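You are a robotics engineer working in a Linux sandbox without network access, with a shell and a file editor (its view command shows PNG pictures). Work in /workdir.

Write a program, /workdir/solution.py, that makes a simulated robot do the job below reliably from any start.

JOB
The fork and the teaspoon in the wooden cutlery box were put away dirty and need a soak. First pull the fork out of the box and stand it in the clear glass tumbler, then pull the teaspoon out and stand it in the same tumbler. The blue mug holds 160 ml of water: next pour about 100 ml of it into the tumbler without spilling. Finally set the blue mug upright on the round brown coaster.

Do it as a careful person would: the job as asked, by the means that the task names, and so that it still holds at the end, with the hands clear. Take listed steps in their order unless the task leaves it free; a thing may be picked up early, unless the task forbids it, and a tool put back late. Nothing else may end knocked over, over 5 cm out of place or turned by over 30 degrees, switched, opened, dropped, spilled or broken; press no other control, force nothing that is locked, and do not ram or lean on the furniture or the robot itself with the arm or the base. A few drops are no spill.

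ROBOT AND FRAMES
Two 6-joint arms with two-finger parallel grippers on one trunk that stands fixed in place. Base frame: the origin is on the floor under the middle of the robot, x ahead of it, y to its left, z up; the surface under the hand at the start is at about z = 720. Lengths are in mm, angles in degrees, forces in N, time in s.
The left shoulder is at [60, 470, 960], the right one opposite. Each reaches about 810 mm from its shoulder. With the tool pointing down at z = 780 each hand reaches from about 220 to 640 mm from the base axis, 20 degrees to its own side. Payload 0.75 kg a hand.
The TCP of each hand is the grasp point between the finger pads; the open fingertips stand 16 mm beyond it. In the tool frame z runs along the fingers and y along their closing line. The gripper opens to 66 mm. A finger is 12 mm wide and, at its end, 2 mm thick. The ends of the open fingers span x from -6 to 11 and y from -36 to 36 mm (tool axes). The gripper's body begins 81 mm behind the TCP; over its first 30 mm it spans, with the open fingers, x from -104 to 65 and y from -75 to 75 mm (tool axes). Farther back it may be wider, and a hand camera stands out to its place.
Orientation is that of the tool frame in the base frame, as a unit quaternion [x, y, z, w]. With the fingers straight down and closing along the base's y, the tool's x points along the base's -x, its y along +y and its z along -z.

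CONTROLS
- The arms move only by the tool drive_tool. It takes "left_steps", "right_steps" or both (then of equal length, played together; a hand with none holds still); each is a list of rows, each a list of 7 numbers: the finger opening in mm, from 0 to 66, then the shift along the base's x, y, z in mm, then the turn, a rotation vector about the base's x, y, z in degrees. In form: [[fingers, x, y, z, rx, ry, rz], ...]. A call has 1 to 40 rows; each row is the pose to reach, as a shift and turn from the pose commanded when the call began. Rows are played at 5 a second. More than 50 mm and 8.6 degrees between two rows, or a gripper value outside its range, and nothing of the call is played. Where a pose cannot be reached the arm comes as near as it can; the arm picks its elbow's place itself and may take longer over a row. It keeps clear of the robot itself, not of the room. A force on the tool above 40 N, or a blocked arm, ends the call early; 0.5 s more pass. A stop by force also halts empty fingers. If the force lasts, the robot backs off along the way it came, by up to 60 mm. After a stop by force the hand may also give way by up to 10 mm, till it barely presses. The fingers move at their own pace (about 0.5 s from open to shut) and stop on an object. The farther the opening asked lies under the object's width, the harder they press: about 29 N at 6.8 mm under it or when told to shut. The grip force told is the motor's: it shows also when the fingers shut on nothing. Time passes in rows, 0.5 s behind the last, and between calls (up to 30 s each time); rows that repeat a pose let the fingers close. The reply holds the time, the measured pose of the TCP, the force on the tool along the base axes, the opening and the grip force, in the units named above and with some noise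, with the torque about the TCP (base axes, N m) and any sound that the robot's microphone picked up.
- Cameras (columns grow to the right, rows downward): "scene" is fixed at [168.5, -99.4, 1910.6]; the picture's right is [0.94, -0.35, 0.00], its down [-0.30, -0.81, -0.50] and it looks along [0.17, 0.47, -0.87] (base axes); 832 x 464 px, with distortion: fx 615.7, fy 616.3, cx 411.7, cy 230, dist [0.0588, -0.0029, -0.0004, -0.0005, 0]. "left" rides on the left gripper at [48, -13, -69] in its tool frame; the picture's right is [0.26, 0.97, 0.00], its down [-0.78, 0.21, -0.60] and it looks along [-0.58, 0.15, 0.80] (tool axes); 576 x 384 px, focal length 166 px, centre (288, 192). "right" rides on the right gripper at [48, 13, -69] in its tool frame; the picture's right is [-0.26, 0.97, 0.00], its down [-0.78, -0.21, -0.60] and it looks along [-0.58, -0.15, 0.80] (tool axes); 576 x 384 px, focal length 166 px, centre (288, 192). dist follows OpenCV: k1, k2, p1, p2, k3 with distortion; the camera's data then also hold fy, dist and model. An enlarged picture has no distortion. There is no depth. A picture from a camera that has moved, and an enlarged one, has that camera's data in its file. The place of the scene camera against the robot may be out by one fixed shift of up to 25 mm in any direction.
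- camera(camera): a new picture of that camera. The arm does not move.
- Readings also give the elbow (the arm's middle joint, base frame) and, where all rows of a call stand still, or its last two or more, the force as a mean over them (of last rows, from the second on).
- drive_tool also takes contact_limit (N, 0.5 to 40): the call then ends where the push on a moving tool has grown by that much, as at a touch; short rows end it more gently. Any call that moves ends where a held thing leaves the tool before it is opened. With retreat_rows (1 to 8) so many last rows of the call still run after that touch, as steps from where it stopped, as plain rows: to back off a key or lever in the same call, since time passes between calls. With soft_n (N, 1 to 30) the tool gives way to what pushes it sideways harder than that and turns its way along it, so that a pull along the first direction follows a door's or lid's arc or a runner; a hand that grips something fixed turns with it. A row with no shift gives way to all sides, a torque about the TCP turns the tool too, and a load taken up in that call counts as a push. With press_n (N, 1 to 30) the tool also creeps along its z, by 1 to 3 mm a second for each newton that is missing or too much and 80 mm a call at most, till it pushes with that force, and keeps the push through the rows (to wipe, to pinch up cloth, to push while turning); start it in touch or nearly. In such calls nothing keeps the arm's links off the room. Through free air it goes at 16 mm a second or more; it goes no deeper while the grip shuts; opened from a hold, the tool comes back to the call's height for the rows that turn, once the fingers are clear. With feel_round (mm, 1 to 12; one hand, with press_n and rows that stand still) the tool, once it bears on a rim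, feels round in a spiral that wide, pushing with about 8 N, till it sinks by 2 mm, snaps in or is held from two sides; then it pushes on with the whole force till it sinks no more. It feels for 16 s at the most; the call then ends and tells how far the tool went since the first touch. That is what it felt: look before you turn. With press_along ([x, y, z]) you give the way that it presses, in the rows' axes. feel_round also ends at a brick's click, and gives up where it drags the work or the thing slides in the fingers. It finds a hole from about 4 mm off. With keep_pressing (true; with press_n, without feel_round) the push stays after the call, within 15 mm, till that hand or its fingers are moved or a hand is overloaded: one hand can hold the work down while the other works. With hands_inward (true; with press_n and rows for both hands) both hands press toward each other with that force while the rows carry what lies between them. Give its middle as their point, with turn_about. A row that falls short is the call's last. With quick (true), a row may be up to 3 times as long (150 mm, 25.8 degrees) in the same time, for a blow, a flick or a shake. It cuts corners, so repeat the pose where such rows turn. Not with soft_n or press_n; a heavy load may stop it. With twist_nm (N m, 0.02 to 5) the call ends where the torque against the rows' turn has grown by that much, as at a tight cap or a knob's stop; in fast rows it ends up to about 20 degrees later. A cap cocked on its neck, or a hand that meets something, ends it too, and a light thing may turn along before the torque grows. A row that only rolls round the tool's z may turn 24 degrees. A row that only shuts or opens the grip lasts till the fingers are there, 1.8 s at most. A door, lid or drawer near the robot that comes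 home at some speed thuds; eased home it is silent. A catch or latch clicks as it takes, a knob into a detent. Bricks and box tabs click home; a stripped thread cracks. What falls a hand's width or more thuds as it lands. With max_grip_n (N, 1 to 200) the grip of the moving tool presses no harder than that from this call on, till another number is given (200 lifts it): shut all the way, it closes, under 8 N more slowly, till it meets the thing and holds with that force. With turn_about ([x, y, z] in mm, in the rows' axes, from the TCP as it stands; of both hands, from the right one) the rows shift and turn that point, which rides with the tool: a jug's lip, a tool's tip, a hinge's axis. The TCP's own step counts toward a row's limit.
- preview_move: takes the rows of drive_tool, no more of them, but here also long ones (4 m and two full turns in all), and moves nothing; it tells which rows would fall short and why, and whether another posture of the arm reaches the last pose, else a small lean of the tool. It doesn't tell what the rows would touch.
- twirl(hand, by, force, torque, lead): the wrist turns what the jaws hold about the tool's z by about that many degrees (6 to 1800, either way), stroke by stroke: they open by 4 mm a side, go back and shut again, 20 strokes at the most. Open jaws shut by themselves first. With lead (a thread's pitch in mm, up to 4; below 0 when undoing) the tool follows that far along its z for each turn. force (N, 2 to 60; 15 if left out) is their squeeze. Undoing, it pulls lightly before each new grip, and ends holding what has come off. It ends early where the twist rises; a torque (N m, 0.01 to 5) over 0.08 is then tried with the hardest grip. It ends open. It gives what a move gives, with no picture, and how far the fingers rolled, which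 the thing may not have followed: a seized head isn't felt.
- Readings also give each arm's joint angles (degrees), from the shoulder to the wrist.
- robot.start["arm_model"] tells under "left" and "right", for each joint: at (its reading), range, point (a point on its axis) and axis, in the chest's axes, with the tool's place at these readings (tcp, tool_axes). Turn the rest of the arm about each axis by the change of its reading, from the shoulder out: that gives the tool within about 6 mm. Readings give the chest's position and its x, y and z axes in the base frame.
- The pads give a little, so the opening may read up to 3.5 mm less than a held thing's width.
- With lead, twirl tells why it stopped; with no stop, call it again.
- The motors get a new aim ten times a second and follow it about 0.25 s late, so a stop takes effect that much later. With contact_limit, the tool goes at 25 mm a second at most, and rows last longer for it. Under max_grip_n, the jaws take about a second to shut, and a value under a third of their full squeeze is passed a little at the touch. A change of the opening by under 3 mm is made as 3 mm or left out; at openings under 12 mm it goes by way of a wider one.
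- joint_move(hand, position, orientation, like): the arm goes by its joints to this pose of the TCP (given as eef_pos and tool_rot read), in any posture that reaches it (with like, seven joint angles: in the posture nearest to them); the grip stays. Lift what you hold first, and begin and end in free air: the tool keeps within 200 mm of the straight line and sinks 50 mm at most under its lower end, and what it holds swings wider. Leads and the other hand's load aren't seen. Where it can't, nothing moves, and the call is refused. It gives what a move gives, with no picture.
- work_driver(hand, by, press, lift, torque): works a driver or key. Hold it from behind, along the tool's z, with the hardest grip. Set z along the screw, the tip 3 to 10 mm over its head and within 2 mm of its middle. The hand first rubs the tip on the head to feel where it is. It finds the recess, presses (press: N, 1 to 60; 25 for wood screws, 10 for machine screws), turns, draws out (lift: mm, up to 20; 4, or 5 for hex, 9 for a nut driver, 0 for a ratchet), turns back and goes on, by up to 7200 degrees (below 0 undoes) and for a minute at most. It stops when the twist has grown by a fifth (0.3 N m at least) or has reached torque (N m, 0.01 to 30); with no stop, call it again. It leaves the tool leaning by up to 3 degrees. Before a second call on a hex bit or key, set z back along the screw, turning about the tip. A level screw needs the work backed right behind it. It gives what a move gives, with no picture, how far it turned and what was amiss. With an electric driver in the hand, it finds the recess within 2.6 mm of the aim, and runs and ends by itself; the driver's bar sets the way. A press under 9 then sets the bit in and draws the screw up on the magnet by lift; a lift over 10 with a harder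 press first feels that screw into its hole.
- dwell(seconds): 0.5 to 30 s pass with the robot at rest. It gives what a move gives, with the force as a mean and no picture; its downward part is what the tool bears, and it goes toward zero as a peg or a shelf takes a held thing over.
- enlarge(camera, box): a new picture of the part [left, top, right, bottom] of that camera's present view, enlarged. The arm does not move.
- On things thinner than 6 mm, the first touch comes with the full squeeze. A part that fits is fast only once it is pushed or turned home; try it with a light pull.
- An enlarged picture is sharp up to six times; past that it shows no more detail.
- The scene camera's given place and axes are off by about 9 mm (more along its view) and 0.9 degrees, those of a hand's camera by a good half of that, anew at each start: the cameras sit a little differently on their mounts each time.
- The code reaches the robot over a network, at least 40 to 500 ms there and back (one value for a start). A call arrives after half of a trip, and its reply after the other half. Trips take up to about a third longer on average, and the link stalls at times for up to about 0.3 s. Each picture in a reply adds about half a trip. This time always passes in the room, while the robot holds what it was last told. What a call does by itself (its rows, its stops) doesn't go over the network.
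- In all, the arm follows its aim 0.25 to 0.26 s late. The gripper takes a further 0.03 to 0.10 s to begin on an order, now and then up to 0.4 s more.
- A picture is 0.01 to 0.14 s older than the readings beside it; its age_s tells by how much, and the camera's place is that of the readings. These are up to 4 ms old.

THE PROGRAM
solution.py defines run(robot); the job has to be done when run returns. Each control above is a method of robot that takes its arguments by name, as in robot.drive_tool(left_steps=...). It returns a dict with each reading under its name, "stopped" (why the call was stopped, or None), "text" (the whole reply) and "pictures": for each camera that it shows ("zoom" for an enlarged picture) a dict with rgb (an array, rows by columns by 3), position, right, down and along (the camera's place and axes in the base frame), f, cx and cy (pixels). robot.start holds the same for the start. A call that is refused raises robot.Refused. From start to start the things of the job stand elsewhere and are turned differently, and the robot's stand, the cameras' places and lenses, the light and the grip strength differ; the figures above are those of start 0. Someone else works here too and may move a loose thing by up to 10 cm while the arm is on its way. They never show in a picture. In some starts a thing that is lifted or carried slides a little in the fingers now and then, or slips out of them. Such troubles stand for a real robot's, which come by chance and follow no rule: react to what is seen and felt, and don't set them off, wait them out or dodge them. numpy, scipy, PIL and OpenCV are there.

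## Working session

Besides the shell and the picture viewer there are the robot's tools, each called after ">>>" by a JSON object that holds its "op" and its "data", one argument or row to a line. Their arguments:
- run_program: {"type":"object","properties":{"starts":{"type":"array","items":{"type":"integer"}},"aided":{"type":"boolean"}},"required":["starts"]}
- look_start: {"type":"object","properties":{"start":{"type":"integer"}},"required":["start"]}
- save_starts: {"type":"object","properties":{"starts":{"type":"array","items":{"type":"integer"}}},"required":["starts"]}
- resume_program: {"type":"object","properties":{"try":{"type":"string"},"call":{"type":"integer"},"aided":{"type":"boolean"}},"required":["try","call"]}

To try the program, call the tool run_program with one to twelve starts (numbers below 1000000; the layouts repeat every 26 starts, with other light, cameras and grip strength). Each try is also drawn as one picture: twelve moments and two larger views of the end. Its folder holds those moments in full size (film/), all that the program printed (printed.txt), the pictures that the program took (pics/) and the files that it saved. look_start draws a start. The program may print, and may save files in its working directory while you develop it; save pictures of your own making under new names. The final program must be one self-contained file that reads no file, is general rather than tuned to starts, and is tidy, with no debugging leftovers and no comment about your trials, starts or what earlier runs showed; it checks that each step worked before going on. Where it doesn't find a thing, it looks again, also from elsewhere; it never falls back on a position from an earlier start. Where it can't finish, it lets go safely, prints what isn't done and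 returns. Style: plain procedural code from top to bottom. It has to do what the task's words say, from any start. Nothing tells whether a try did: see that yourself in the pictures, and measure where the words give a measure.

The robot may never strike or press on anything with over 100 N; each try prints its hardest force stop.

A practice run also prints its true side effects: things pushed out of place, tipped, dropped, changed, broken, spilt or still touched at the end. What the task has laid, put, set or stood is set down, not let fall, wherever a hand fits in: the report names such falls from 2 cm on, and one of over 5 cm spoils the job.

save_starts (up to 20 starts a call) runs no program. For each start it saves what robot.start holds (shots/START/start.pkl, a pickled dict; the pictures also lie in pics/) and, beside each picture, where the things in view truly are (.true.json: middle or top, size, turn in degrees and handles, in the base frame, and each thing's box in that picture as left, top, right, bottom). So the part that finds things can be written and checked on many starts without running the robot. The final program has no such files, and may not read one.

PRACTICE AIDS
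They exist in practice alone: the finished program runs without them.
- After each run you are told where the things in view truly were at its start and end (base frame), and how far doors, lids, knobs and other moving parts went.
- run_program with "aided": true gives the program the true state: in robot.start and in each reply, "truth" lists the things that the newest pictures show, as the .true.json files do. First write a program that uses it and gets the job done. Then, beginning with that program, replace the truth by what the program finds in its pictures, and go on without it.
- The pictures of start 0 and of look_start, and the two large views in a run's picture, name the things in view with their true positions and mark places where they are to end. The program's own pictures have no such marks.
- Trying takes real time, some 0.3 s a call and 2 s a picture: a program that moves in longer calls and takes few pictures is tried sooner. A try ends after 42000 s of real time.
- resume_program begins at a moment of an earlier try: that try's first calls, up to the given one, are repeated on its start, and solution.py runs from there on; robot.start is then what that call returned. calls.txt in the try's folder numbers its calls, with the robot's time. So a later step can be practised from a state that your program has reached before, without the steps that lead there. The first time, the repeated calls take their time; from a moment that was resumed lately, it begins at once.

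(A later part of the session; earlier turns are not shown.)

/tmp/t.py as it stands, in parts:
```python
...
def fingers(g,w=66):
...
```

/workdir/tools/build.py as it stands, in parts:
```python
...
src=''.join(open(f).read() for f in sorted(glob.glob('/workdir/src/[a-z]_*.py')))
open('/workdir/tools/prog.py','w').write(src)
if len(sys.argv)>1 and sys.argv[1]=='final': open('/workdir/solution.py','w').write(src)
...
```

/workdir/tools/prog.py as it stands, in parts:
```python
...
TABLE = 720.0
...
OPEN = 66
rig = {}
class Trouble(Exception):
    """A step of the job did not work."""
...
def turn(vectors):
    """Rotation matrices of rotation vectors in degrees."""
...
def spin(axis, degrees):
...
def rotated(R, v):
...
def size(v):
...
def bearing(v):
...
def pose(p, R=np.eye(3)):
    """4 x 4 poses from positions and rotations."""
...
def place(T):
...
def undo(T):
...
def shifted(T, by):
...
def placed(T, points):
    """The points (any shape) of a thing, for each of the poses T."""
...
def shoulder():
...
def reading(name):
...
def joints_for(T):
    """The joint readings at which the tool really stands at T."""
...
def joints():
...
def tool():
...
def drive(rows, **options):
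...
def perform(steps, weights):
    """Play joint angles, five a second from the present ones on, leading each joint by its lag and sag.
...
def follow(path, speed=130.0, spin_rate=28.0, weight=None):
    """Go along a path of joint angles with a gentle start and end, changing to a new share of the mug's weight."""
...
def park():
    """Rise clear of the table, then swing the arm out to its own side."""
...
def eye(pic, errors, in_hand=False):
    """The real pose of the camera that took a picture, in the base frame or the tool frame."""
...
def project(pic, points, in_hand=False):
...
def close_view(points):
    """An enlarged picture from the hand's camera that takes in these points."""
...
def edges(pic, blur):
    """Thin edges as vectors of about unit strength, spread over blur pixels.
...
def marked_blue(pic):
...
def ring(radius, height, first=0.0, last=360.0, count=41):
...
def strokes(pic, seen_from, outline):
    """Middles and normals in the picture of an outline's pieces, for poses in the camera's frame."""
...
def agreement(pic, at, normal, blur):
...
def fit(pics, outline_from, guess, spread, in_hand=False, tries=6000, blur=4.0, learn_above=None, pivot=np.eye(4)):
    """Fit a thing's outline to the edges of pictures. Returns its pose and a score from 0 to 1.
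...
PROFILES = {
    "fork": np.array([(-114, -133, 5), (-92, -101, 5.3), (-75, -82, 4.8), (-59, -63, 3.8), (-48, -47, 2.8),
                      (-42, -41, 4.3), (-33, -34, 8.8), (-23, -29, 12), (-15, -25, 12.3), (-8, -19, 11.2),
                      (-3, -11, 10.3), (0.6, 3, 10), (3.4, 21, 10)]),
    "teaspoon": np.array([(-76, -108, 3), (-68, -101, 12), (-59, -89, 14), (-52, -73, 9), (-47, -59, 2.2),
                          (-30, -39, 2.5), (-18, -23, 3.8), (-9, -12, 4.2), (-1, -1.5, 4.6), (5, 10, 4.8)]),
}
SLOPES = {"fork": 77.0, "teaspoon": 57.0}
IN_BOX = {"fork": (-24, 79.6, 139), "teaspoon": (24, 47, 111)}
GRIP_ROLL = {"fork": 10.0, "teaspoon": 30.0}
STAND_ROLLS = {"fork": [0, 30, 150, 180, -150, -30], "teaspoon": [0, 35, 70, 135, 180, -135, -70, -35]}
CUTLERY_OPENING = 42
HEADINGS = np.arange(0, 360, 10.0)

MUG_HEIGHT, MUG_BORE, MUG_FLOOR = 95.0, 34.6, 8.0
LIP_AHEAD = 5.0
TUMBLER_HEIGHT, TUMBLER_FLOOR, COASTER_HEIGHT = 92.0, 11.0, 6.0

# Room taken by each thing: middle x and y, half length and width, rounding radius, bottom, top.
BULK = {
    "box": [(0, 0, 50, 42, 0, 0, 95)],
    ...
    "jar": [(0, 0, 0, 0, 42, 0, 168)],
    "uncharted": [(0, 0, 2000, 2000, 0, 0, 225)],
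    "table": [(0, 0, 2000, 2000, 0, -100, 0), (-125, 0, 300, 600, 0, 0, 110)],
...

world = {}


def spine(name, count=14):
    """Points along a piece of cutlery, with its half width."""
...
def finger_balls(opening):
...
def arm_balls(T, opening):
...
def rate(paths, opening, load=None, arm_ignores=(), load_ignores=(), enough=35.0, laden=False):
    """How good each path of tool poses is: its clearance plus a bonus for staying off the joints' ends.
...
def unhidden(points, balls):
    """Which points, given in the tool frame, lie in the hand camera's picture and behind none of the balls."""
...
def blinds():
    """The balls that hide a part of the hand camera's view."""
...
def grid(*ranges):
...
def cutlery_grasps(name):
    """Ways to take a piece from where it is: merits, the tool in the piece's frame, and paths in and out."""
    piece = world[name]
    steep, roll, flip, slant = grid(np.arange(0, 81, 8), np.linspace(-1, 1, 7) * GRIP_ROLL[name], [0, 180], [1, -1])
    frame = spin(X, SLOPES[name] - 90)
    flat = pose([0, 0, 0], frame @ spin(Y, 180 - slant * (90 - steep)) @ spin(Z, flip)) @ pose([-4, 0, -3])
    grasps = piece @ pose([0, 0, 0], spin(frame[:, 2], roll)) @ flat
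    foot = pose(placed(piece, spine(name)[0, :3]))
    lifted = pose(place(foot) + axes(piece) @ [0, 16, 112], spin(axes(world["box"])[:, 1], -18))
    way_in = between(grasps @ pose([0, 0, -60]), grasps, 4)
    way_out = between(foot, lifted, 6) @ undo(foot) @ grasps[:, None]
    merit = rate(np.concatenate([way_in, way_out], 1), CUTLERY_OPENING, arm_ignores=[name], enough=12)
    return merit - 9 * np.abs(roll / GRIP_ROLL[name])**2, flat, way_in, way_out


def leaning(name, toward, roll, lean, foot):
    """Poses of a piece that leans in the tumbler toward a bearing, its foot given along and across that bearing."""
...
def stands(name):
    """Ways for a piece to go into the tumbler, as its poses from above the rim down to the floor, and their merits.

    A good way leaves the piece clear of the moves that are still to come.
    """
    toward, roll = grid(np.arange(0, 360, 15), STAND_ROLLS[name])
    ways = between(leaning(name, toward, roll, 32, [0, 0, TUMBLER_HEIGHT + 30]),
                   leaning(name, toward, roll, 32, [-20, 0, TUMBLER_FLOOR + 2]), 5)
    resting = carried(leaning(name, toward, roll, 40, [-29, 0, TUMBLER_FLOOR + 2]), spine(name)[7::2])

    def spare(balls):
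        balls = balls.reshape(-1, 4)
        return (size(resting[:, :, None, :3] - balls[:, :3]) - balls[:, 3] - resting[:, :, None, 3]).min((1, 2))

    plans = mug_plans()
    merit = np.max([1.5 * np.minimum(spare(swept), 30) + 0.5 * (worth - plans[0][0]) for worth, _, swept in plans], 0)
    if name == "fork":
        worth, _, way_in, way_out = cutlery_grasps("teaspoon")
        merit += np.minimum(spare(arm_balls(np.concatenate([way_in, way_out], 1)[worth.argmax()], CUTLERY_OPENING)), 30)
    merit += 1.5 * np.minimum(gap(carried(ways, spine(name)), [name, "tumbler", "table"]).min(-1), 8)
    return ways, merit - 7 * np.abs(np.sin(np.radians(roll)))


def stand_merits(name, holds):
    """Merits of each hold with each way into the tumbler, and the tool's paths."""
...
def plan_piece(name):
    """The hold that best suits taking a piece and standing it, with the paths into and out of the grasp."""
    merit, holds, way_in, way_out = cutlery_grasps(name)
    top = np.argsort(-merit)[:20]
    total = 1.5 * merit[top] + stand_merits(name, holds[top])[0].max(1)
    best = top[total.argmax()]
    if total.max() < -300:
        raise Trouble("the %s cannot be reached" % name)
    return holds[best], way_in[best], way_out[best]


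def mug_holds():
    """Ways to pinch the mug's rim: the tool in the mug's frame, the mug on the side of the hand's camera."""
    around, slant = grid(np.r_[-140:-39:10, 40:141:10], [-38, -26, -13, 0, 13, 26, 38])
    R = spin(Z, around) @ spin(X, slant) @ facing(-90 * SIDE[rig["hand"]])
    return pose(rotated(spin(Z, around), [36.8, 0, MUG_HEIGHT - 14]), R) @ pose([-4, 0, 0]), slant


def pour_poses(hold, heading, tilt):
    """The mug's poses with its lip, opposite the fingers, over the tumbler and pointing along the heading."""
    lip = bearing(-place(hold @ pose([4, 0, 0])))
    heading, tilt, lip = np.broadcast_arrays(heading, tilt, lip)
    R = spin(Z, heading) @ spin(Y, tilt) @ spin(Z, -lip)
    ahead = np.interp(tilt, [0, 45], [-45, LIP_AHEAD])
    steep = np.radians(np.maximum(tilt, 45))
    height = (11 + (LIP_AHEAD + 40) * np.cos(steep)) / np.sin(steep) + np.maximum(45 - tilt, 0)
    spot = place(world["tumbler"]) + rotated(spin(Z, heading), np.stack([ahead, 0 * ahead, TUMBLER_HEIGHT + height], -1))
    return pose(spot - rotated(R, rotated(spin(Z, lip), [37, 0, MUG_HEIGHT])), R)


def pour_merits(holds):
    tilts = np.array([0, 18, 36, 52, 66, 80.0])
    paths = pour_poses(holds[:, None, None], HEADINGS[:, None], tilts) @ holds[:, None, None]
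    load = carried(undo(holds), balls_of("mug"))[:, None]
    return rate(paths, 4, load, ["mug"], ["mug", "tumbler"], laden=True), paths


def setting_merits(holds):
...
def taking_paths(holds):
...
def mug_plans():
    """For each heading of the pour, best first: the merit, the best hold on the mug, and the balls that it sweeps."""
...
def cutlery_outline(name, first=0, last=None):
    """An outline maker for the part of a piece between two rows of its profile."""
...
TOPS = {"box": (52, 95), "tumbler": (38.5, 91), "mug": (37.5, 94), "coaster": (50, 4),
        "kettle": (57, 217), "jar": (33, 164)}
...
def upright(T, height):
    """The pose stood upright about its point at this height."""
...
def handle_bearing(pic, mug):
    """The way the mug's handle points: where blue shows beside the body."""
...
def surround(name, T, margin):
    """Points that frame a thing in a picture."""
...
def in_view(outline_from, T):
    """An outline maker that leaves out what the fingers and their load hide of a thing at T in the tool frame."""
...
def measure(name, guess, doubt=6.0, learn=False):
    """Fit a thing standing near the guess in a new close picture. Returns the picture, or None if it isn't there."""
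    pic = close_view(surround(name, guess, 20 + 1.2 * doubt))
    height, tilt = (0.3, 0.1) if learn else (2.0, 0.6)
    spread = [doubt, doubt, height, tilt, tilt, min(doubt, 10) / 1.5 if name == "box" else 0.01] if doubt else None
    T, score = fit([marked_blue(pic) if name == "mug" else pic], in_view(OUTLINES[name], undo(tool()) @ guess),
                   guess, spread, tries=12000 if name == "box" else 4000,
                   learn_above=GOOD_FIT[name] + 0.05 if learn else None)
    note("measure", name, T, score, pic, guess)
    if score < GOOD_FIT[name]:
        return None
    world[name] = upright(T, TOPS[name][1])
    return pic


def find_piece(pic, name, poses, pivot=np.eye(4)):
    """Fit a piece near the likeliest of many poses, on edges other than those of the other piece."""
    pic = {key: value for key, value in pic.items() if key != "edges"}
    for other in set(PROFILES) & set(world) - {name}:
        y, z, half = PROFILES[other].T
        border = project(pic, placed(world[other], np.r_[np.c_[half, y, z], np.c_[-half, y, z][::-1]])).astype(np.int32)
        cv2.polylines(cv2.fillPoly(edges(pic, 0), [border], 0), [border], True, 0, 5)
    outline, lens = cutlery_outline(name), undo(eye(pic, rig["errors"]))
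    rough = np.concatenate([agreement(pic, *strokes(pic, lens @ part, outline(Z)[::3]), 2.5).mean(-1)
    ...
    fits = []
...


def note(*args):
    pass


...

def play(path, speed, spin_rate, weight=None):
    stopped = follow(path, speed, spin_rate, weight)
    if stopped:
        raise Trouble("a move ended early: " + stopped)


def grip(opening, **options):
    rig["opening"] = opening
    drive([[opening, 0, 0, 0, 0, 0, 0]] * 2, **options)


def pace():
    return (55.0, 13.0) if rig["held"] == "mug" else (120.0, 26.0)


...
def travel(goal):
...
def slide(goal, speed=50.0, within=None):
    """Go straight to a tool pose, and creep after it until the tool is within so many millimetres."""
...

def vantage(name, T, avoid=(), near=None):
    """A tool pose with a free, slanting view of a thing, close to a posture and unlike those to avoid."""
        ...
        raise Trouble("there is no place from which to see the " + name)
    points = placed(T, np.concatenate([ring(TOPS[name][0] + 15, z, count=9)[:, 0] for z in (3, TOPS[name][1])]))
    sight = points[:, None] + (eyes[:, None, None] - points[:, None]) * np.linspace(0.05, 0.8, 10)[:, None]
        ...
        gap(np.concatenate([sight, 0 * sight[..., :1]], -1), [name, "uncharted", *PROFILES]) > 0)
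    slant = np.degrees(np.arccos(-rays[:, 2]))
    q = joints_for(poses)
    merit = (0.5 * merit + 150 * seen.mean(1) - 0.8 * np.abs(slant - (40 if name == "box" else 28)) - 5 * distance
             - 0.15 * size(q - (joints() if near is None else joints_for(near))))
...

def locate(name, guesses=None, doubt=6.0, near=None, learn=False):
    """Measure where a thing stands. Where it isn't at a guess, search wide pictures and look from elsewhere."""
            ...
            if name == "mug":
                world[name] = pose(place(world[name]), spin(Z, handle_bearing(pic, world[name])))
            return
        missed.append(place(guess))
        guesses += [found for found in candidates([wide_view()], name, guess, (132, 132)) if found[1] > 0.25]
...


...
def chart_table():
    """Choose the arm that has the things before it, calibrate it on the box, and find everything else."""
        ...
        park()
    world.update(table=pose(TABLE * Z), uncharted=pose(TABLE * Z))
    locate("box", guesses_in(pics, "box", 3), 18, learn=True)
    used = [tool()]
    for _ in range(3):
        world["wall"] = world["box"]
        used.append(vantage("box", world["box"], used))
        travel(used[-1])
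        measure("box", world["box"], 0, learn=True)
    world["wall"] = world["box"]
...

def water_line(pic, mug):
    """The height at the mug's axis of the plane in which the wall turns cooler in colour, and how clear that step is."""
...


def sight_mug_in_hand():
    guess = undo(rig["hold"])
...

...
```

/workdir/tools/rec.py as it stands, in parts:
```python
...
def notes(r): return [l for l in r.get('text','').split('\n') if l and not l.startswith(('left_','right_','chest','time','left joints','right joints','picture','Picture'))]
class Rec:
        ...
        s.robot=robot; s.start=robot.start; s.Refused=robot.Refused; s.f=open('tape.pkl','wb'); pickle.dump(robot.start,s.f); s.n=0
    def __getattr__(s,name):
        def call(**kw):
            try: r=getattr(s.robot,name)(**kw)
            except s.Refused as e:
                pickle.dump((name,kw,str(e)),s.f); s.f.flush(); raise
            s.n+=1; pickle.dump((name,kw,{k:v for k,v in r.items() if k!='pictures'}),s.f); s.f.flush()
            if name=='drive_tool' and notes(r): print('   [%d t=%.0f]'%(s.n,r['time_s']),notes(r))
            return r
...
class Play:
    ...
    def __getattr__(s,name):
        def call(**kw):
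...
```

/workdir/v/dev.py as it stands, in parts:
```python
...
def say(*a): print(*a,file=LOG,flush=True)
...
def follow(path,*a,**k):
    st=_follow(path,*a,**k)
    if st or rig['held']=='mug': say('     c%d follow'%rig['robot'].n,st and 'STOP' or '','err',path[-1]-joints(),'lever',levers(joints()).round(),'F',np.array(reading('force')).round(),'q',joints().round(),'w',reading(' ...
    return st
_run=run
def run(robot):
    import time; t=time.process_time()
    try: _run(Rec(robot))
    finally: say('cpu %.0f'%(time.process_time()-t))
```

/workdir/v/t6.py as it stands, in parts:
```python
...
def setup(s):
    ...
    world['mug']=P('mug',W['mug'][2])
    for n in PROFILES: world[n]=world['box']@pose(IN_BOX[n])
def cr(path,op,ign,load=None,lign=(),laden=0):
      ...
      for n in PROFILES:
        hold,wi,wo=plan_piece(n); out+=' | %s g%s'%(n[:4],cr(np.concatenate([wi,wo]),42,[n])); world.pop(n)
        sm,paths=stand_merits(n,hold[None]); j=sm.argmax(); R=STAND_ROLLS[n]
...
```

View /workdir/v/a.png

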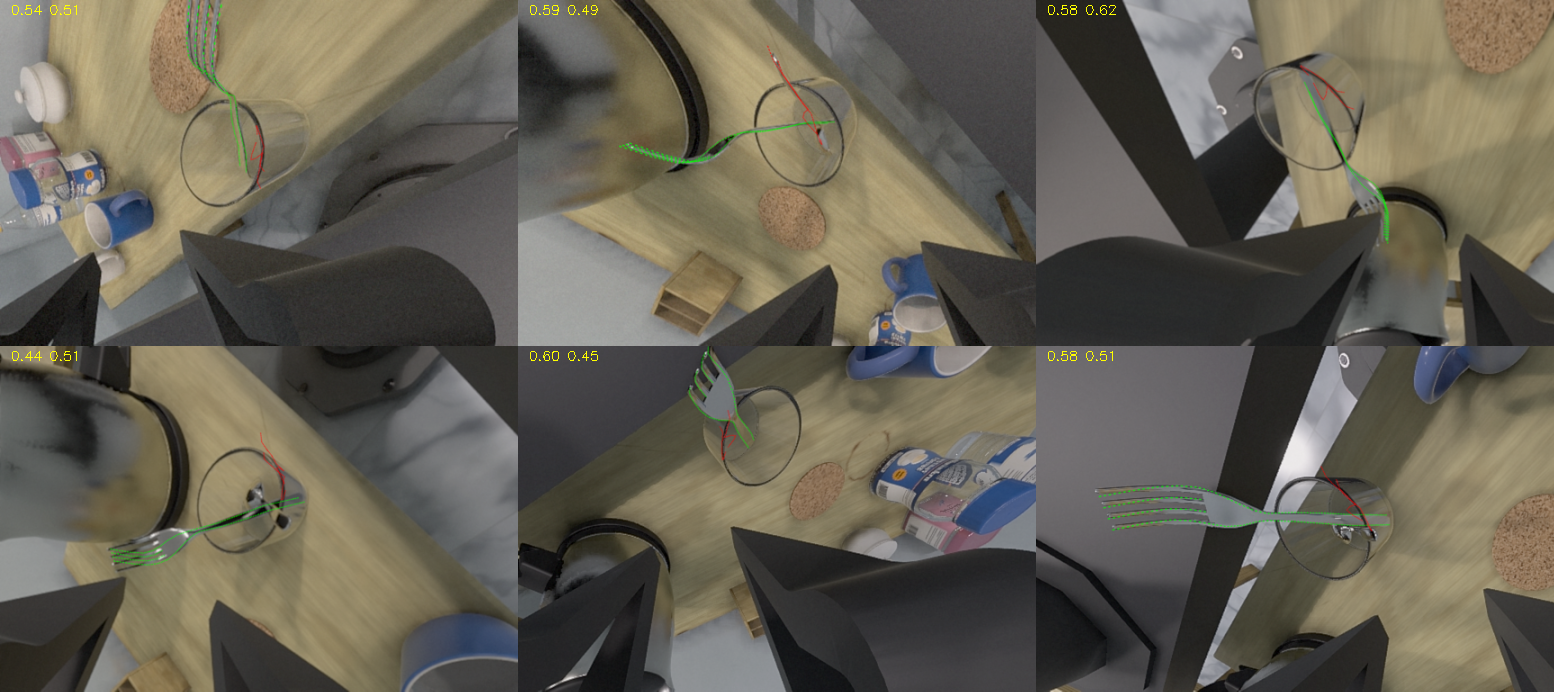

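```bash
cd /workdir && python3 - <<'EOF'
def sub(p,*pairs):
    s=open(p).read()
    for a,b in pairs:
        assert s.count(a)==1,(p,a,s.count(a)); s=s.replace(a,b)
    open(p,'w').write(s)
def cut(p,a,b,new):
    s=open(p).read(); i=s.index(a); j=s.index(b,i) if b else len(s); open(p,'w').write(s[:i]+new+s[j:])
open('tools/ed.py','w').write('''def sub(p,*pairs):
    s=open(p).read()
    for a,b in pairs:
        assert s.count(a)==1,(p,a,s.count(a)); s=s.replace(a,b)
    open(p,'w').write(s)
def cut(p,a,b,new):
    s=open(p).read(); i=s.index(a); j=s.index(b,i) if b else len(s); open(p,'w').write(s[:i]+new+s[j:])
''')
p='src/c_plan.py'
sub(p,('MUG_HEIGHT, MUG_BORE, MUG_FLOOR = 95.0, 34.6, 8.0\nLIP_AHEAD = 5.0\n','MUG_HEIGHT, MUG_BORE, MUG_FLOOR = 95.0, 34.6, 6.5\n'),
 ('TUMBLER_HEIGHT, TUMBLER_FLOOR, COASTER_HEIGHT = 92.0, 11.0, 6.0\n','''TUMBLER_HEIGHT, TUMBLER_FLOOR, COASTER_HEIGHT = 92.0, 11.0, 6.0
# The mug's tilts where it arrives high over the tumbler and where it waits to pour, and its lip's place past the axis.
HIGH_TILT, READY_TILT, LIP_AHEAD = 30.0, 44.0, -4.0
'''),
 ('''    "uncharted":''','''    "arm's base": [(0, 0, 0, 0, 105, 0, 300)],
    "uncharted":'''),
 ('world = {}\n','# The poses of the things, the vessel that each piece of cutlery is in, and the millilitres of water.\nworld, inside, water = {}, {}, {}\n'),
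 ('SLOPES = {"fork": 77.0, "teaspoon": 57.0}','# Slope of each piece where it is gripped, and how much less it is where fingers that lie along it end.\nSLOPES = {"fork": (77.0, 8.0), "teaspoon": (57.0, 0.0)}'),
 ('frame = spin(X, SLOPES[name] - 90)','frame = spin(X, SLOPES[name][0] - SLOPES[name][1] * np.sin(np.radians(steep))**2 - 90)'),
 ('spin(frame[:, 2], roll)','turn(frame[..., 2] * roll[:, None])'),
 ('''    return merit - 9 * np.abs(roll / GRIP_ROLL[name])**2, flat, way_in, way_out''','''    merit += 8 * unhidden(placed(undo(flat), spine(name)[:, :3]), finger_balls(3)).mean(-1)
    return merit - 9 * np.abs(roll / GRIP_ROLL[name])**2, flat, paths'''),
 ('''    merit = rate(np.concatenate([way_in, way_out], 1), CUTLERY_OPENING''','''    paths = np.concatenate([way_in, way_out[:, 1:]], 1)
    merit = rate(paths, CUTLERY_OPENING'''),
 ('''        worth, _, way_in, way_out = cutlery_grasps("teaspoon")
        merit += np.minimum(spare(arm_balls(np.concatenate([way_in, way_out], 1)[worth.argmax()], CUTLERY_OPENING)), 30)''',
  '''        worth, _, paths = cutlery_grasps("teaspoon")
        merit += np.minimum(spare(arm_balls(paths[worth.argmax()], CUTLERY_OPENING)), 30)'''),
 ('    if name == "fork":\n        worth','    if name == "fork" and inside.get("teaspoon") == "box":\n        worth'),
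 ('merit, holds, way_in, way_out = cutlery_grasps(name)','merit, holds, paths = cutlery_grasps(name)'),
 ('return holds[best], way_in[best], way_out[best]','return paths[best], holds[best]'),
 ('"""The hold that best suits taking a piece and standing it, with the paths into and out of the grasp."""','"""The path into and out of the grasp that best suits taking a piece and standing it, and its hold."""'),
 ('roll, 32, [0, 0, TUMBLER_HEIGHT + 30]','roll, 29, [3, 0, TUMBLER_HEIGHT + 32]'),('roll, 32, [-20, 0, TUMBLER_FLOOR + 2]','roll, 29, [-16, 0, TUMBLER_FLOOR + 3]'),
 ('tilts = np.array([0, 18, 36, 52, 66, 80.0])','tilts = np.array([HIGH_TILT, READY_TILT, 56, 68, 80])'),
 ('def mug_holds():','''def best_of(merits, paths, job):
    if merits.max() < -300:
        raise Trouble("there is no room to " + job)
    return paths[0, merits.argmax()], merits.argmax()


def plan_stand():
    return best_of(*stand_merits(rig["held"], rig["hold"][None]), "stand the " + rig["held"])


def mug_holds():'''))
cut(p,'    ahead = np.interp(tilt','    return pose(spot -','''    steep = np.radians(np.maximum(tilt, READY_TILT))
    height = (11 + (LIP_AHEAD + 40) * np.cos(steep)) / np.sin(steep) + 5 * np.maximum(READY_TILT - tilt, 0)
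    spot = place(world["tumbler"]) + rotated(spin(Z, heading), LIP_AHEAD * X) + (TUMBLER_HEIGHT + height)[..., None] * Z
''')
open(p,'a').write('''

def plan_mug():
    hold = mug_plans()[0][1]
    return taking_paths(hold), hold


def plan_pour():
    return best_of(*pour_merits(rig["hold"][None]), "pour")


def plan_setting():
    return best_of(*setting_merits(rig["hold"][None]), "set the mug down")
''')

p='src/d_find.py'
sub(p,('''    world[name] = upright(T, TOPS[name][1])
    return pic
''','''    T = upright(T, TOPS[name][1])
    world.update({piece: T @ undo(world[name]) @ world[piece] for piece in inside if inside[piece] == name})
    world[name] = T
    return pic


def still_there(name):
    """Measure a thing again from where the hand is. False only where it should be in view and is not."""
    seen = unhidden(placed(undo(tool()) @ world[name], ring(*TOPS[name])[:, 0]), blinds())
    note("seen", name, seen.mean())
    return seen.mean() < 0.45 or measure(name, world[name], 4) is not None
'''))
cut(p,'def find_piece','def note(','''def without(pic, names):
    """A copy of a picture that lacks the edges of these pieces of cutlery, or of the tumbler's rim."""
    pic = {key: value for key, value in pic.items() if key != "edges"}
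    for name in names:
        if name in PROFILES:
            y, z, half = PROFILES[name].T
            border = np.r_[np.c_[half, y, z], np.c_[-half, y, z][::-1]]
        else:
            border = np.r_[ring(39.6, 91), ring(37.5, 91, 360, 0)].reshape(-1, 3)
        border = [project(pic, placed(world[name], border)).round().astype(np.int32)]
        cv2.polylines(cv2.fillPoly(edges(pic, 0), border, 0), border, True, 0, 4)
    return pic


def find_piece(pics, name, poses):
    """Fit a piece near the likeliest of many poses. Returns its pose and score."""
    pics = [without(pic, {"tumbler", *inside} - {name}) for pic in pics]
    outline, rough = cutlery_outline(name), 0
    for pic in pics:
        parts = np.array_split(undo(eye(pic, rig["errors"])) @ poses, 1 + len(poses) // 4000)
        rough += np.concatenate([agreement(pic, *strokes(pic, part, outline(Z)[::3]), 3.0).mean(-1) for part in parts])
    found = []
    for _ in range(5):
        best = poses[rough.argmax()]
        fits = [fit([pic], outline, best, [2.5, 2, 2, 2, 4, 4], tries=1800, blur=3.0, pivot=pose(spine(name)[7, :3]))
                for pic in pics]
        found.append((fits[0][0], np.mean([score for _, score in fits]), fits))
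        rough[(size(place(poses) - place(best)) < 12) & (poses[:, :3, 0] @ best[:3, 0] > 0.5)] = -1
    T, score, fits = max(found, key=lambda result: result[1])
    for pic, one in zip(pics, fits):
        note("piece", name, *one, pic, T)
    return T, score


''')

p='src/e_moves.py'
cut(p,'def play(','def grip(','''def play(path, speed, spin_rate, weight=None):
    """Follow a path. In a stretched arm friction alone can read as a push, so there it goes on once, more slowly."""
    stopped = follow(path, speed, spin_rate, weight)
    if stopped and "force" in stopped and joints()[2] < 75:
        stopped = follow(path[size(path - joints()).argmin():], speed / 2, spin_rate / 2, weight)
    if stopped:
        raise Trouble("a move ended early: " + stopped)


''')
cut(p,'def grip(','def pace(','''def grip(*openings):
    rig["opening"] = openings[-1]
    drive([[opening, 0, 0, 0, 0, 0, 0] for opening in openings + openings[-1:]])


''')
sub(p,('def vantage(name, T, avoid=(), near=None):','def vantage(name, T, avoid=(), near=None, slant=28, margin=15):'),
 ('ring(TOPS[name][0] + 15, z','ring(TOPS[name][0] + margin, z'),
 ('    slant = np.degrees(np.arccos(-rays[:, 2]))\n','    askew = np.abs(np.degrees(np.arccos(-rays[:, 2])) - (40 if name == "box" else slant))\n'),
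 ('0.8 * np.abs(slant - (40 if name == "box" else 28))','0.8 * askew - 0.02 * askew**2'),
 ('''    world.update(table=pose(TABLE * Z), uncharted=pose(TABLE * Z))
''','''    world.update(table=pose(TABLE * Z), uncharted=pose(TABLE * Z))
    world["arm's base"] = shifted(world["table"], shoulder() * [1, 1, 0])
'''),
 ('''    world["wall"] = world["box"]
    for name in ("kettle"''','''    world["wall"] = world["box"]
    for name in PROFILES:
        world[name], inside[name] = world["box"] @ pose(IN_BOX[name]), "box"
    for name in ("kettle"'''),
 ('''                world[name] = pose(place(world[name]), spin(Z, handle_bearing(pic, world[name])))
            return
''','''                world[name] = pose(place(world[name]), spin(Z, handle_bearing(pic, world[name])))
            return pic
'''))

s=open('src/f_job.py').read()
water_line=s[s.index('def water_line'):s.index('def sight_mug_in_hand')]
open('src/f_job.py','w').write('''

def approach(name, planner):
    """Measure a thing, go to the start of the path planned to it, and look once more.

    Returns the path, corrected by that last look, and what else the planner chose.
    """
    for attempt in range(3):
        was = place(world[name])
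        locate(name, near=planner()[0][0])
        moved = size(place(world[name]) - was) > 14
        if moved and name == "tumbler" and "tumbler" in inside.values():
            sight_in_tumbler([piece for piece in inside if inside[piece] == "tumbler"])
        (path, choice), planned = planner(), place(world[name])
        travel(path[0])
        if still_there(name) or (attempt and not moved):
            return shifted(path, place(world[name]) - planned), choice
    raise Trouble("the %s does not stay in its place" % name)


# ---------------------------------------------------------------- the fork and the teaspoon

ABOVE_BOX = {"fork": 4, "teaspoon": 6}


def sight_in_box(name):
    """Fit the part of a piece that stands out of the box."""
    guess = world[name]
    frame = np.concatenate([spine(name)[6:, :3] + [x, 0, z] for x in (-30, 30) for z in (-20, 20)])
    pic = close_view(placed(guess, frame))
    T, score = fit([pic], in_view(cutlery_outline(name, ABOVE_BOX[name]), undo(tool()) @ guess), guess,
                   [2.5, 2, 2, 1.5, 2, 2.5])
    note("piece", name, T, score, pic, guess)
    return T, score


def sight_in_hand():
    """Fit the held piece in the fingers, where they don't hide it. Returns whether it was seen."""
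    name, guess = rig["held"], undo(rig["hold"])
    points = spine(name)[:, :3]
    pic = close_view(placed(tool() @ guess, np.concatenate([points - [35, 15, 0], points + [35, 15, 0]])))
    T, score = fit([pic], in_view(cutlery_outline(name), guess), guess, [2, 1, 2.5, 4, 2.5, 2], True)
    note("held", name, T, score, pic, guess)
    if score > 0.5:
        rig["hold"] = undo(T)
    return score > 0.5


def sight_in_tumbler(names):
    """Look into the tumbler from two places and record how these pieces lean in it. Returns those that don't."""
    pics, used = [], []
    for _ in range(2):
        used.append(vantage("tumbler", world["tumbler"], used, slant=10, margin=60))
        travel(used[-1])
        if measure("tumbler", world["tumbler"]) is None:
            locate("tumbler")
        pics.append(close_view(surround("tumbler", shifted(world["tumbler"], 55 * Z), 58)))
    toward, roll, lean, aside = grid(np.arange(0, 360, 3), [0, 40, 140, 180, -140, -40], [28, 34, 40], [-16, -8, 0, 8, 16])
    foot = np.c_[np.sqrt(37**2 - aside**2) - 78 * np.tan(np.radians(lean)), aside, 0 * aside + TUMBLER_FLOOR + 2]
    missing = []
    for name in names:
        T, score = find_piece(pics, name, leaning(name, toward, roll, lean, foot))
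        if score > 0.3:
            world[name], inside[name] = T, "tumbler"
        else:
            missing.append(name)
    return missing


def take_piece(name):
    grip(CUTLERY_OPENING)
    path, hold = approach("box", lambda: plan_piece(name))
    note("grasp", name, joints_for(path[3]), "steep", np.degrees(np.arcsin(np.hypot(hold[1, 2], hold[2, 2]))).round())
    T, score = sight_in_box(name)
    if score < 0.35:
        raise Trouble("the %s is not where it was" % name)
    path = shifted(path, place(T) - place(world[name]))
    slide(path[3], 40, 1.5)
    grip(20, 0)
    del world[name], inside[name]
    rig.update(held=name, hold=hold)
    play(joints_for(path[4:]), 60, 20)
    note("lifted", reading("grip_width"), reading("finger_force"))
    sight_in_hand()


def stand_piece(name):
    """Take a piece, stand it in the tumbler and see that it stays there."""
    if not rig["held"]:
        take_piece(name)
    path, way = approach("tumbler", plan_stand)
    pieces = path @ undo(rig["hold"])
    sight_in_hand()
    foot = spine(name)[0, :3]
    path = shifted(path, placed(pieces, foot) - placed(path @ undo(rig["hold"]), foot))
    note("stand", name, divmod(way, len(STAND_ROLLS[name])), joints_for(path[-1]))
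    play(joints_for(path[:-1]), 50, 20)
    slide(path[-1], 35, 2.5)
    note("snap", "down", world["tumbler"], "tumbler")
    world[name] = tool() @ undo(rig["hold"])
    rig.update(held=None, hold=None)
    grip(14, 24, 36)
    slide(tool() @ pose([0, 0, -60]), 50)
    grip(OPEN)
    if sight_in_tumbler([piece for piece in PROFILES if piece == name or inside.get(piece) == "tumbler"]):
        raise Trouble("the %s does not stand in the tumbler" % name)


# ---------------------------------------------------------------- the mug

WANTED = 100.0
# A brisk pour as shares of its swing, five a second, and the degrees it goes beyond the tilt that a slow pour needs.
# A slow trickle would leave the lip as scattered drops.
SWING = np.array([0.06, 0.19, 0.38, 0.57, 0.76, 0.91, 0.97, 1, 1, 0.94, 0.75, 0.5, 0.25, 0.06, 0, 0])
OVERSWING = 3.8


def volume(level, tilt):
    """Millilitres in the tilted mug under a surface that meets its axis at this height."""
    x = np.linspace(-1, 1, 101) * MUG_BORE
    depth = np.maximum(np.asarray(level)[..., None] - MUG_FLOOR + np.multiply.outer(np.tan(np.radians(tilt)), x), 0)
    return (2 * np.sqrt(MUG_BORE**2 - x**2) * depth).sum(-1) * (x[1] - x[0]) / 1000


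def tilt_keeping(millilitres):
    tilts = np.arange(85.0, 0, -1)
    return np.interp(millilitres, volume(MUG_HEIGHT - MUG_BORE * np.tan(np.radians(tilts)), tilts), tilts)


def tilt_of(T):
    return np.degrees(np.arccos(min(T[2, 2], 1)))


'''+water_line+'''def water_in(pic, mug):
    level, clear = water_line(pic, mug)
    note("water", level, "%.3f tilt %.1f ml %.0f" % (clear, tilt_of(mug), volume(level, tilt_of(mug))))
    return float(volume(level, tilt_of(mug))) if clear > 0.012 else None


def sight_mug_in_hand():
    """Fit the mug, which can swing about the pinch, in the fingers. Returns the millilitres seen in it, or None."""
    guess, pinch = undo(rig["hold"]), place(rig["hold"] @ pose([4, 0, 6]))
    pic = close_view(placed(tool() @ guess, np.concatenate([ring(52, 95)[:, 0], ring(36, 8)[:, 0]])))
    T, score = fit([marked_blue(pic)], in_view(mug_outline, guess), guess, [1, 3, 3, 7, 5, 3], True,
                   tries=12000, blur=5.0, pivot=pose(pinch, spin(Z, bearing(pinch))))
    note("held", "mug", T, score, pic, guess)
    if score < 0.45:
        raise Trouble("the mug is not seen in the fingers")
    rig.update(hold=undo(T), middle=placed(T, 42 * Z))
    return water_in(pic, tool() @ T)


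def take_mug():
    grip(44)
    path, hold = approach("mug", plan_mug)
    note("grasp", "mug", joints_for(path[2]), "slant %.0f around %.0f" % (np.degrees(np.arcsin(hold[2, 0])), bearing(place(hold))))
    slide(path[2], 35, 1.2)
    grip(34, 26, 20, 15, 0)
    rig.update(held="mug", hold=undo(world.pop("mug")) @ tool())
    sight_mug_in_hand()
    play(joints()[None], 10, 4, weight=1.0)
    slide(path[3], 25)
    sight_mug_in_hand()


def pour():
    """Take the mug and pour the wanted amount in a brisk swing, with another if the water line tells of too little."""
    if "full" not in water:
        full = water_in(locate("mug", near=plan_mug()[0][0]), world["mug"])
        water.update(full=full or 160.0, poured=0.0)
    if not rig["held"]:
        take_mug()
    heading = HEADINGS[approach("tumbler", plan_pour)[1]]

    def tilted(tilts):
        return joints_for(pour_poses(rig["hold"], heading, np.array(tilts)) @ rig["hold"])

    sight_mug_in_hand()
    play(tilted(np.linspace(HIGH_TILT, READY_TILT, 6)), 45, 10)
    note("pour", heading, tilted([READY_TILT, 75]).round().tolist())
    for _ in range(3):
        if water["poured"] > WANTED - 14:
            break
        before = sight_mug_in_hand()
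        still_there("tumbler")
        play(tilted([READY_TILT]), 20, 8)
        peak = tilt_keeping(water["full"] - WANTED) + OVERSWING + bool(water["poured"]) * (WANTED - water["poured"]) / 8
        steps = np.vstack([joints(), tilted(READY_TILT + SWING * (peak - READY_TILT))])
        perform(steps, np.ones(len(steps)))
        after = sight_mug_in_hand()
        water["poured"] = water["poured"] + before - after if before and after else WANTED
        note("poured", peak, water)
        note("snap", "poured", world["tumbler"], "tumbler")
    play(tilted(np.linspace(READY_TILT, HIGH_TILT, 6)), 45, 10)


def release_mug(path):
    """Lower the mug along a path till what is under it bears it, open the fingers and draw them out."""
    slide(shifted(path[2], 12 * Z), 40, 2)
    slide(shifted(path[2], -1 * Z), 12)
    play(joints()[None], 10, 4, weight=0.0)
    note("snap", "set", world["coaster"], "coaster")
    world["mug"] = upright(path[2] @ undo(rig["hold"]), 0)
    rig.update(held=None, hold=None)
    grip(14, 22, 30)
    slide(tool() @ pose([0, 0, -55]), 40)
    grip(OPEN)


def set_mug_down():
    """Set the mug on the coaster and see that it stands in its middle."""
    if not rig["held"]:
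        take_mug()
    mugs = approach("coaster", plan_setting)[0] @ undo(rig["hold"])
    sight_mug_in_hand()
    release_mug(mugs @ rig["hold"])
    water_in(locate("mug"), world["mug"])
    off = size((place(world["mug"]) - place(world["coaster"]))[:2])
    note("off", off)
    if off > 16:
        raise Trouble("the mug does not stand in the middle of the coaster")


# ---------------------------------------------------------------- the job

def run(robot):
    rig.update(robot=robot, readings=robot.start)
    chart_table()
    stand_piece("fork")
    stand_piece("teaspoon")
    pour()
    set_mug_down()
    sight_in_tumbler(PROFILES)
    park()
''')
sub('tools/rec.py',("            if name=='drive_tool' and notes(r)","""            for x in r.get('truth',[]):
                c=np.array(x['centre']); olds=s.seen.setdefault(x['name'],[]); i=np.argmin([np.linalg.norm(o-c) for o in olds]) if olds else -1
                if i<0 or (x['name'] in('mug','lid') and np.linalg.norm(olds[i]-c)>125 and len(olds)<(2 if x['name']=='mug' else 3)): olds.append(c)
                elif np.linalg.norm(olds[i]-c)>4:
                    if x['name']!=s.held(): s.say('   TRUTH c%d'%s.n,x['name'],olds[i],'->',c,x.get('yaw'))
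                    olds[i]=c
            if name=='drive_tool' and notes(r)"""),("s.n=0\n    def __getattr__(s,name):\n        def call(**kw):\n            try","s.n=0; s.seen={}; [s.seen.setdefault(x['name'],[]).append(np.array(x['centre'])) for x in robot.start.get('truth',[])]\n    def __getattr__(s,name):\n        def call(**kw):\n            try"))
sub('v/dev.py',("try: _run(Rec(robot))","r=Rec(robot); r.say=say; r.held=lambda:rig.get('held')\n    try: _run(r)"),("if st or rig['held']=='mug'","if st"),
 ("    finally:","    except Exception as e:\n        import traceback; say(traceback.format_exc()); print('FAILED',repr(e))\n    finally:"))
EOF
python3 tools/build.py v/dev.py; python3 -m pyflakes tools/prog.py 2>/dev/null; python3 - <<'EOF'
import sys; sys.path.insert(0,'/workdir/tools')
from ed import *
sub('/workdir/v/t6.py',("hold,wi,wo=plan_piece(n); out+=' | %s g%s'%(n[:4],cr(np.concatenate([wi,wo]),42,[n])); world.pop(n)","wi,hold=plan_piece(n); out+=' | %s g%s v%.1f'%(n[:4],cr(wi,42,[n]),unhidden(placed(undo(hold), spine(n)[:, :3]), finger_balls(3)).mean()); world.pop(n); inside.pop(n)"),
("for n in PROFILES: world[n]=world['box']@pose(IN_BOX[n])","for n in PROFILES: world[n]=world['box']@pose(IN_BOX[n]); inside[n]='box'\n    world[\"arm's base\"] = shifted(world['table'], shoulder() * [1, 1, 0])"))
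EOF
python3 v/t6.py 0 1 3 9 24 25
```

```text
Traceback (most recent call last):
  File "/workdir/v/t6.py", line 24, in <module>
    wi,hold=plan_piece(n); out+=' | %s g%s v%.1f'%(n[:4],cr(wi,42,[n]),unhidden(placed(undo(hold), spine(n)[:, :3]), finger_balls(3)).mean()); world.pop(n); inside.pop(n)
            ~~~~~~~~~~^^^
  File "/workdir/tools/prog.py", line 662, in plan_piece
    merit, holds, paths = cutlery_grasps(name)
                          ~~~~~~~~~~~~~~^^^^^^
  File "/workdir/tools/prog.py", line 617, in cutlery_grasps
    merit += 8 * unhidden(placed(undo(flat), spine(name)[:, :3]), finger_balls(3)).mean(-1)
                 ~~~~~~~~^^^^^^^^^^^^^^^^^^^^^^^^^^^^^^^^^^^^^^^^^^^^^^^^^^^^^^^^^
  File "/workdir/tools/prog.py", line 573, in unhidden
    lens = eye(rig, rig["errors"], True)
  File "/workdir/tools/prog.py", line 248, in eye
    lens = pose(place(pic["lens"]) + errors[..., 10:13], turn(errors[..., 7:10]) @ axes(pic["lens"]))
                      ~~~^^^^^^^^
KeyError: 'lens'
```

```bash
cd /workdir && wc -l src/*.py && ls tools v | head -100
```

```text
  232 src/a_arm.py
  218 src/b_eye.py
  300 src/c_plan.py
  186 src/d_find.py
  157 src/e_moves.py
  249 src/f_job.py
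 1342 total
tools:
__pycache__
build.py
calls.py
cmd.py
common.py
cutgeo.py
dbg.py
dev.py
ed.py
errfit.py
errfit2.py
kin.py
lay.py
look.py
look2.py
mont.py
mot.py
prog.py
rec.py
show.py
vis.py

v:
a.png
b.png
c.png
dev.py
e1.txt
e2.txt
err0.pkl
err14.pkl
err20.pkl
err3.pkl
err7.pkl
exp1.py
exp2.py
exp3.py
exp4.py
exp5.py
exp6.py
exp7.py
exp8.py
resume.py
t1.py
t10.py
t11.py
t12.py
t13.py
t14.py
t15.py
t16.py
t17.py
t18.py
t2.py
t3.py
t4.py
t5.py
t6.py
t7.py
t8.py
t9.py
tmp.py
```

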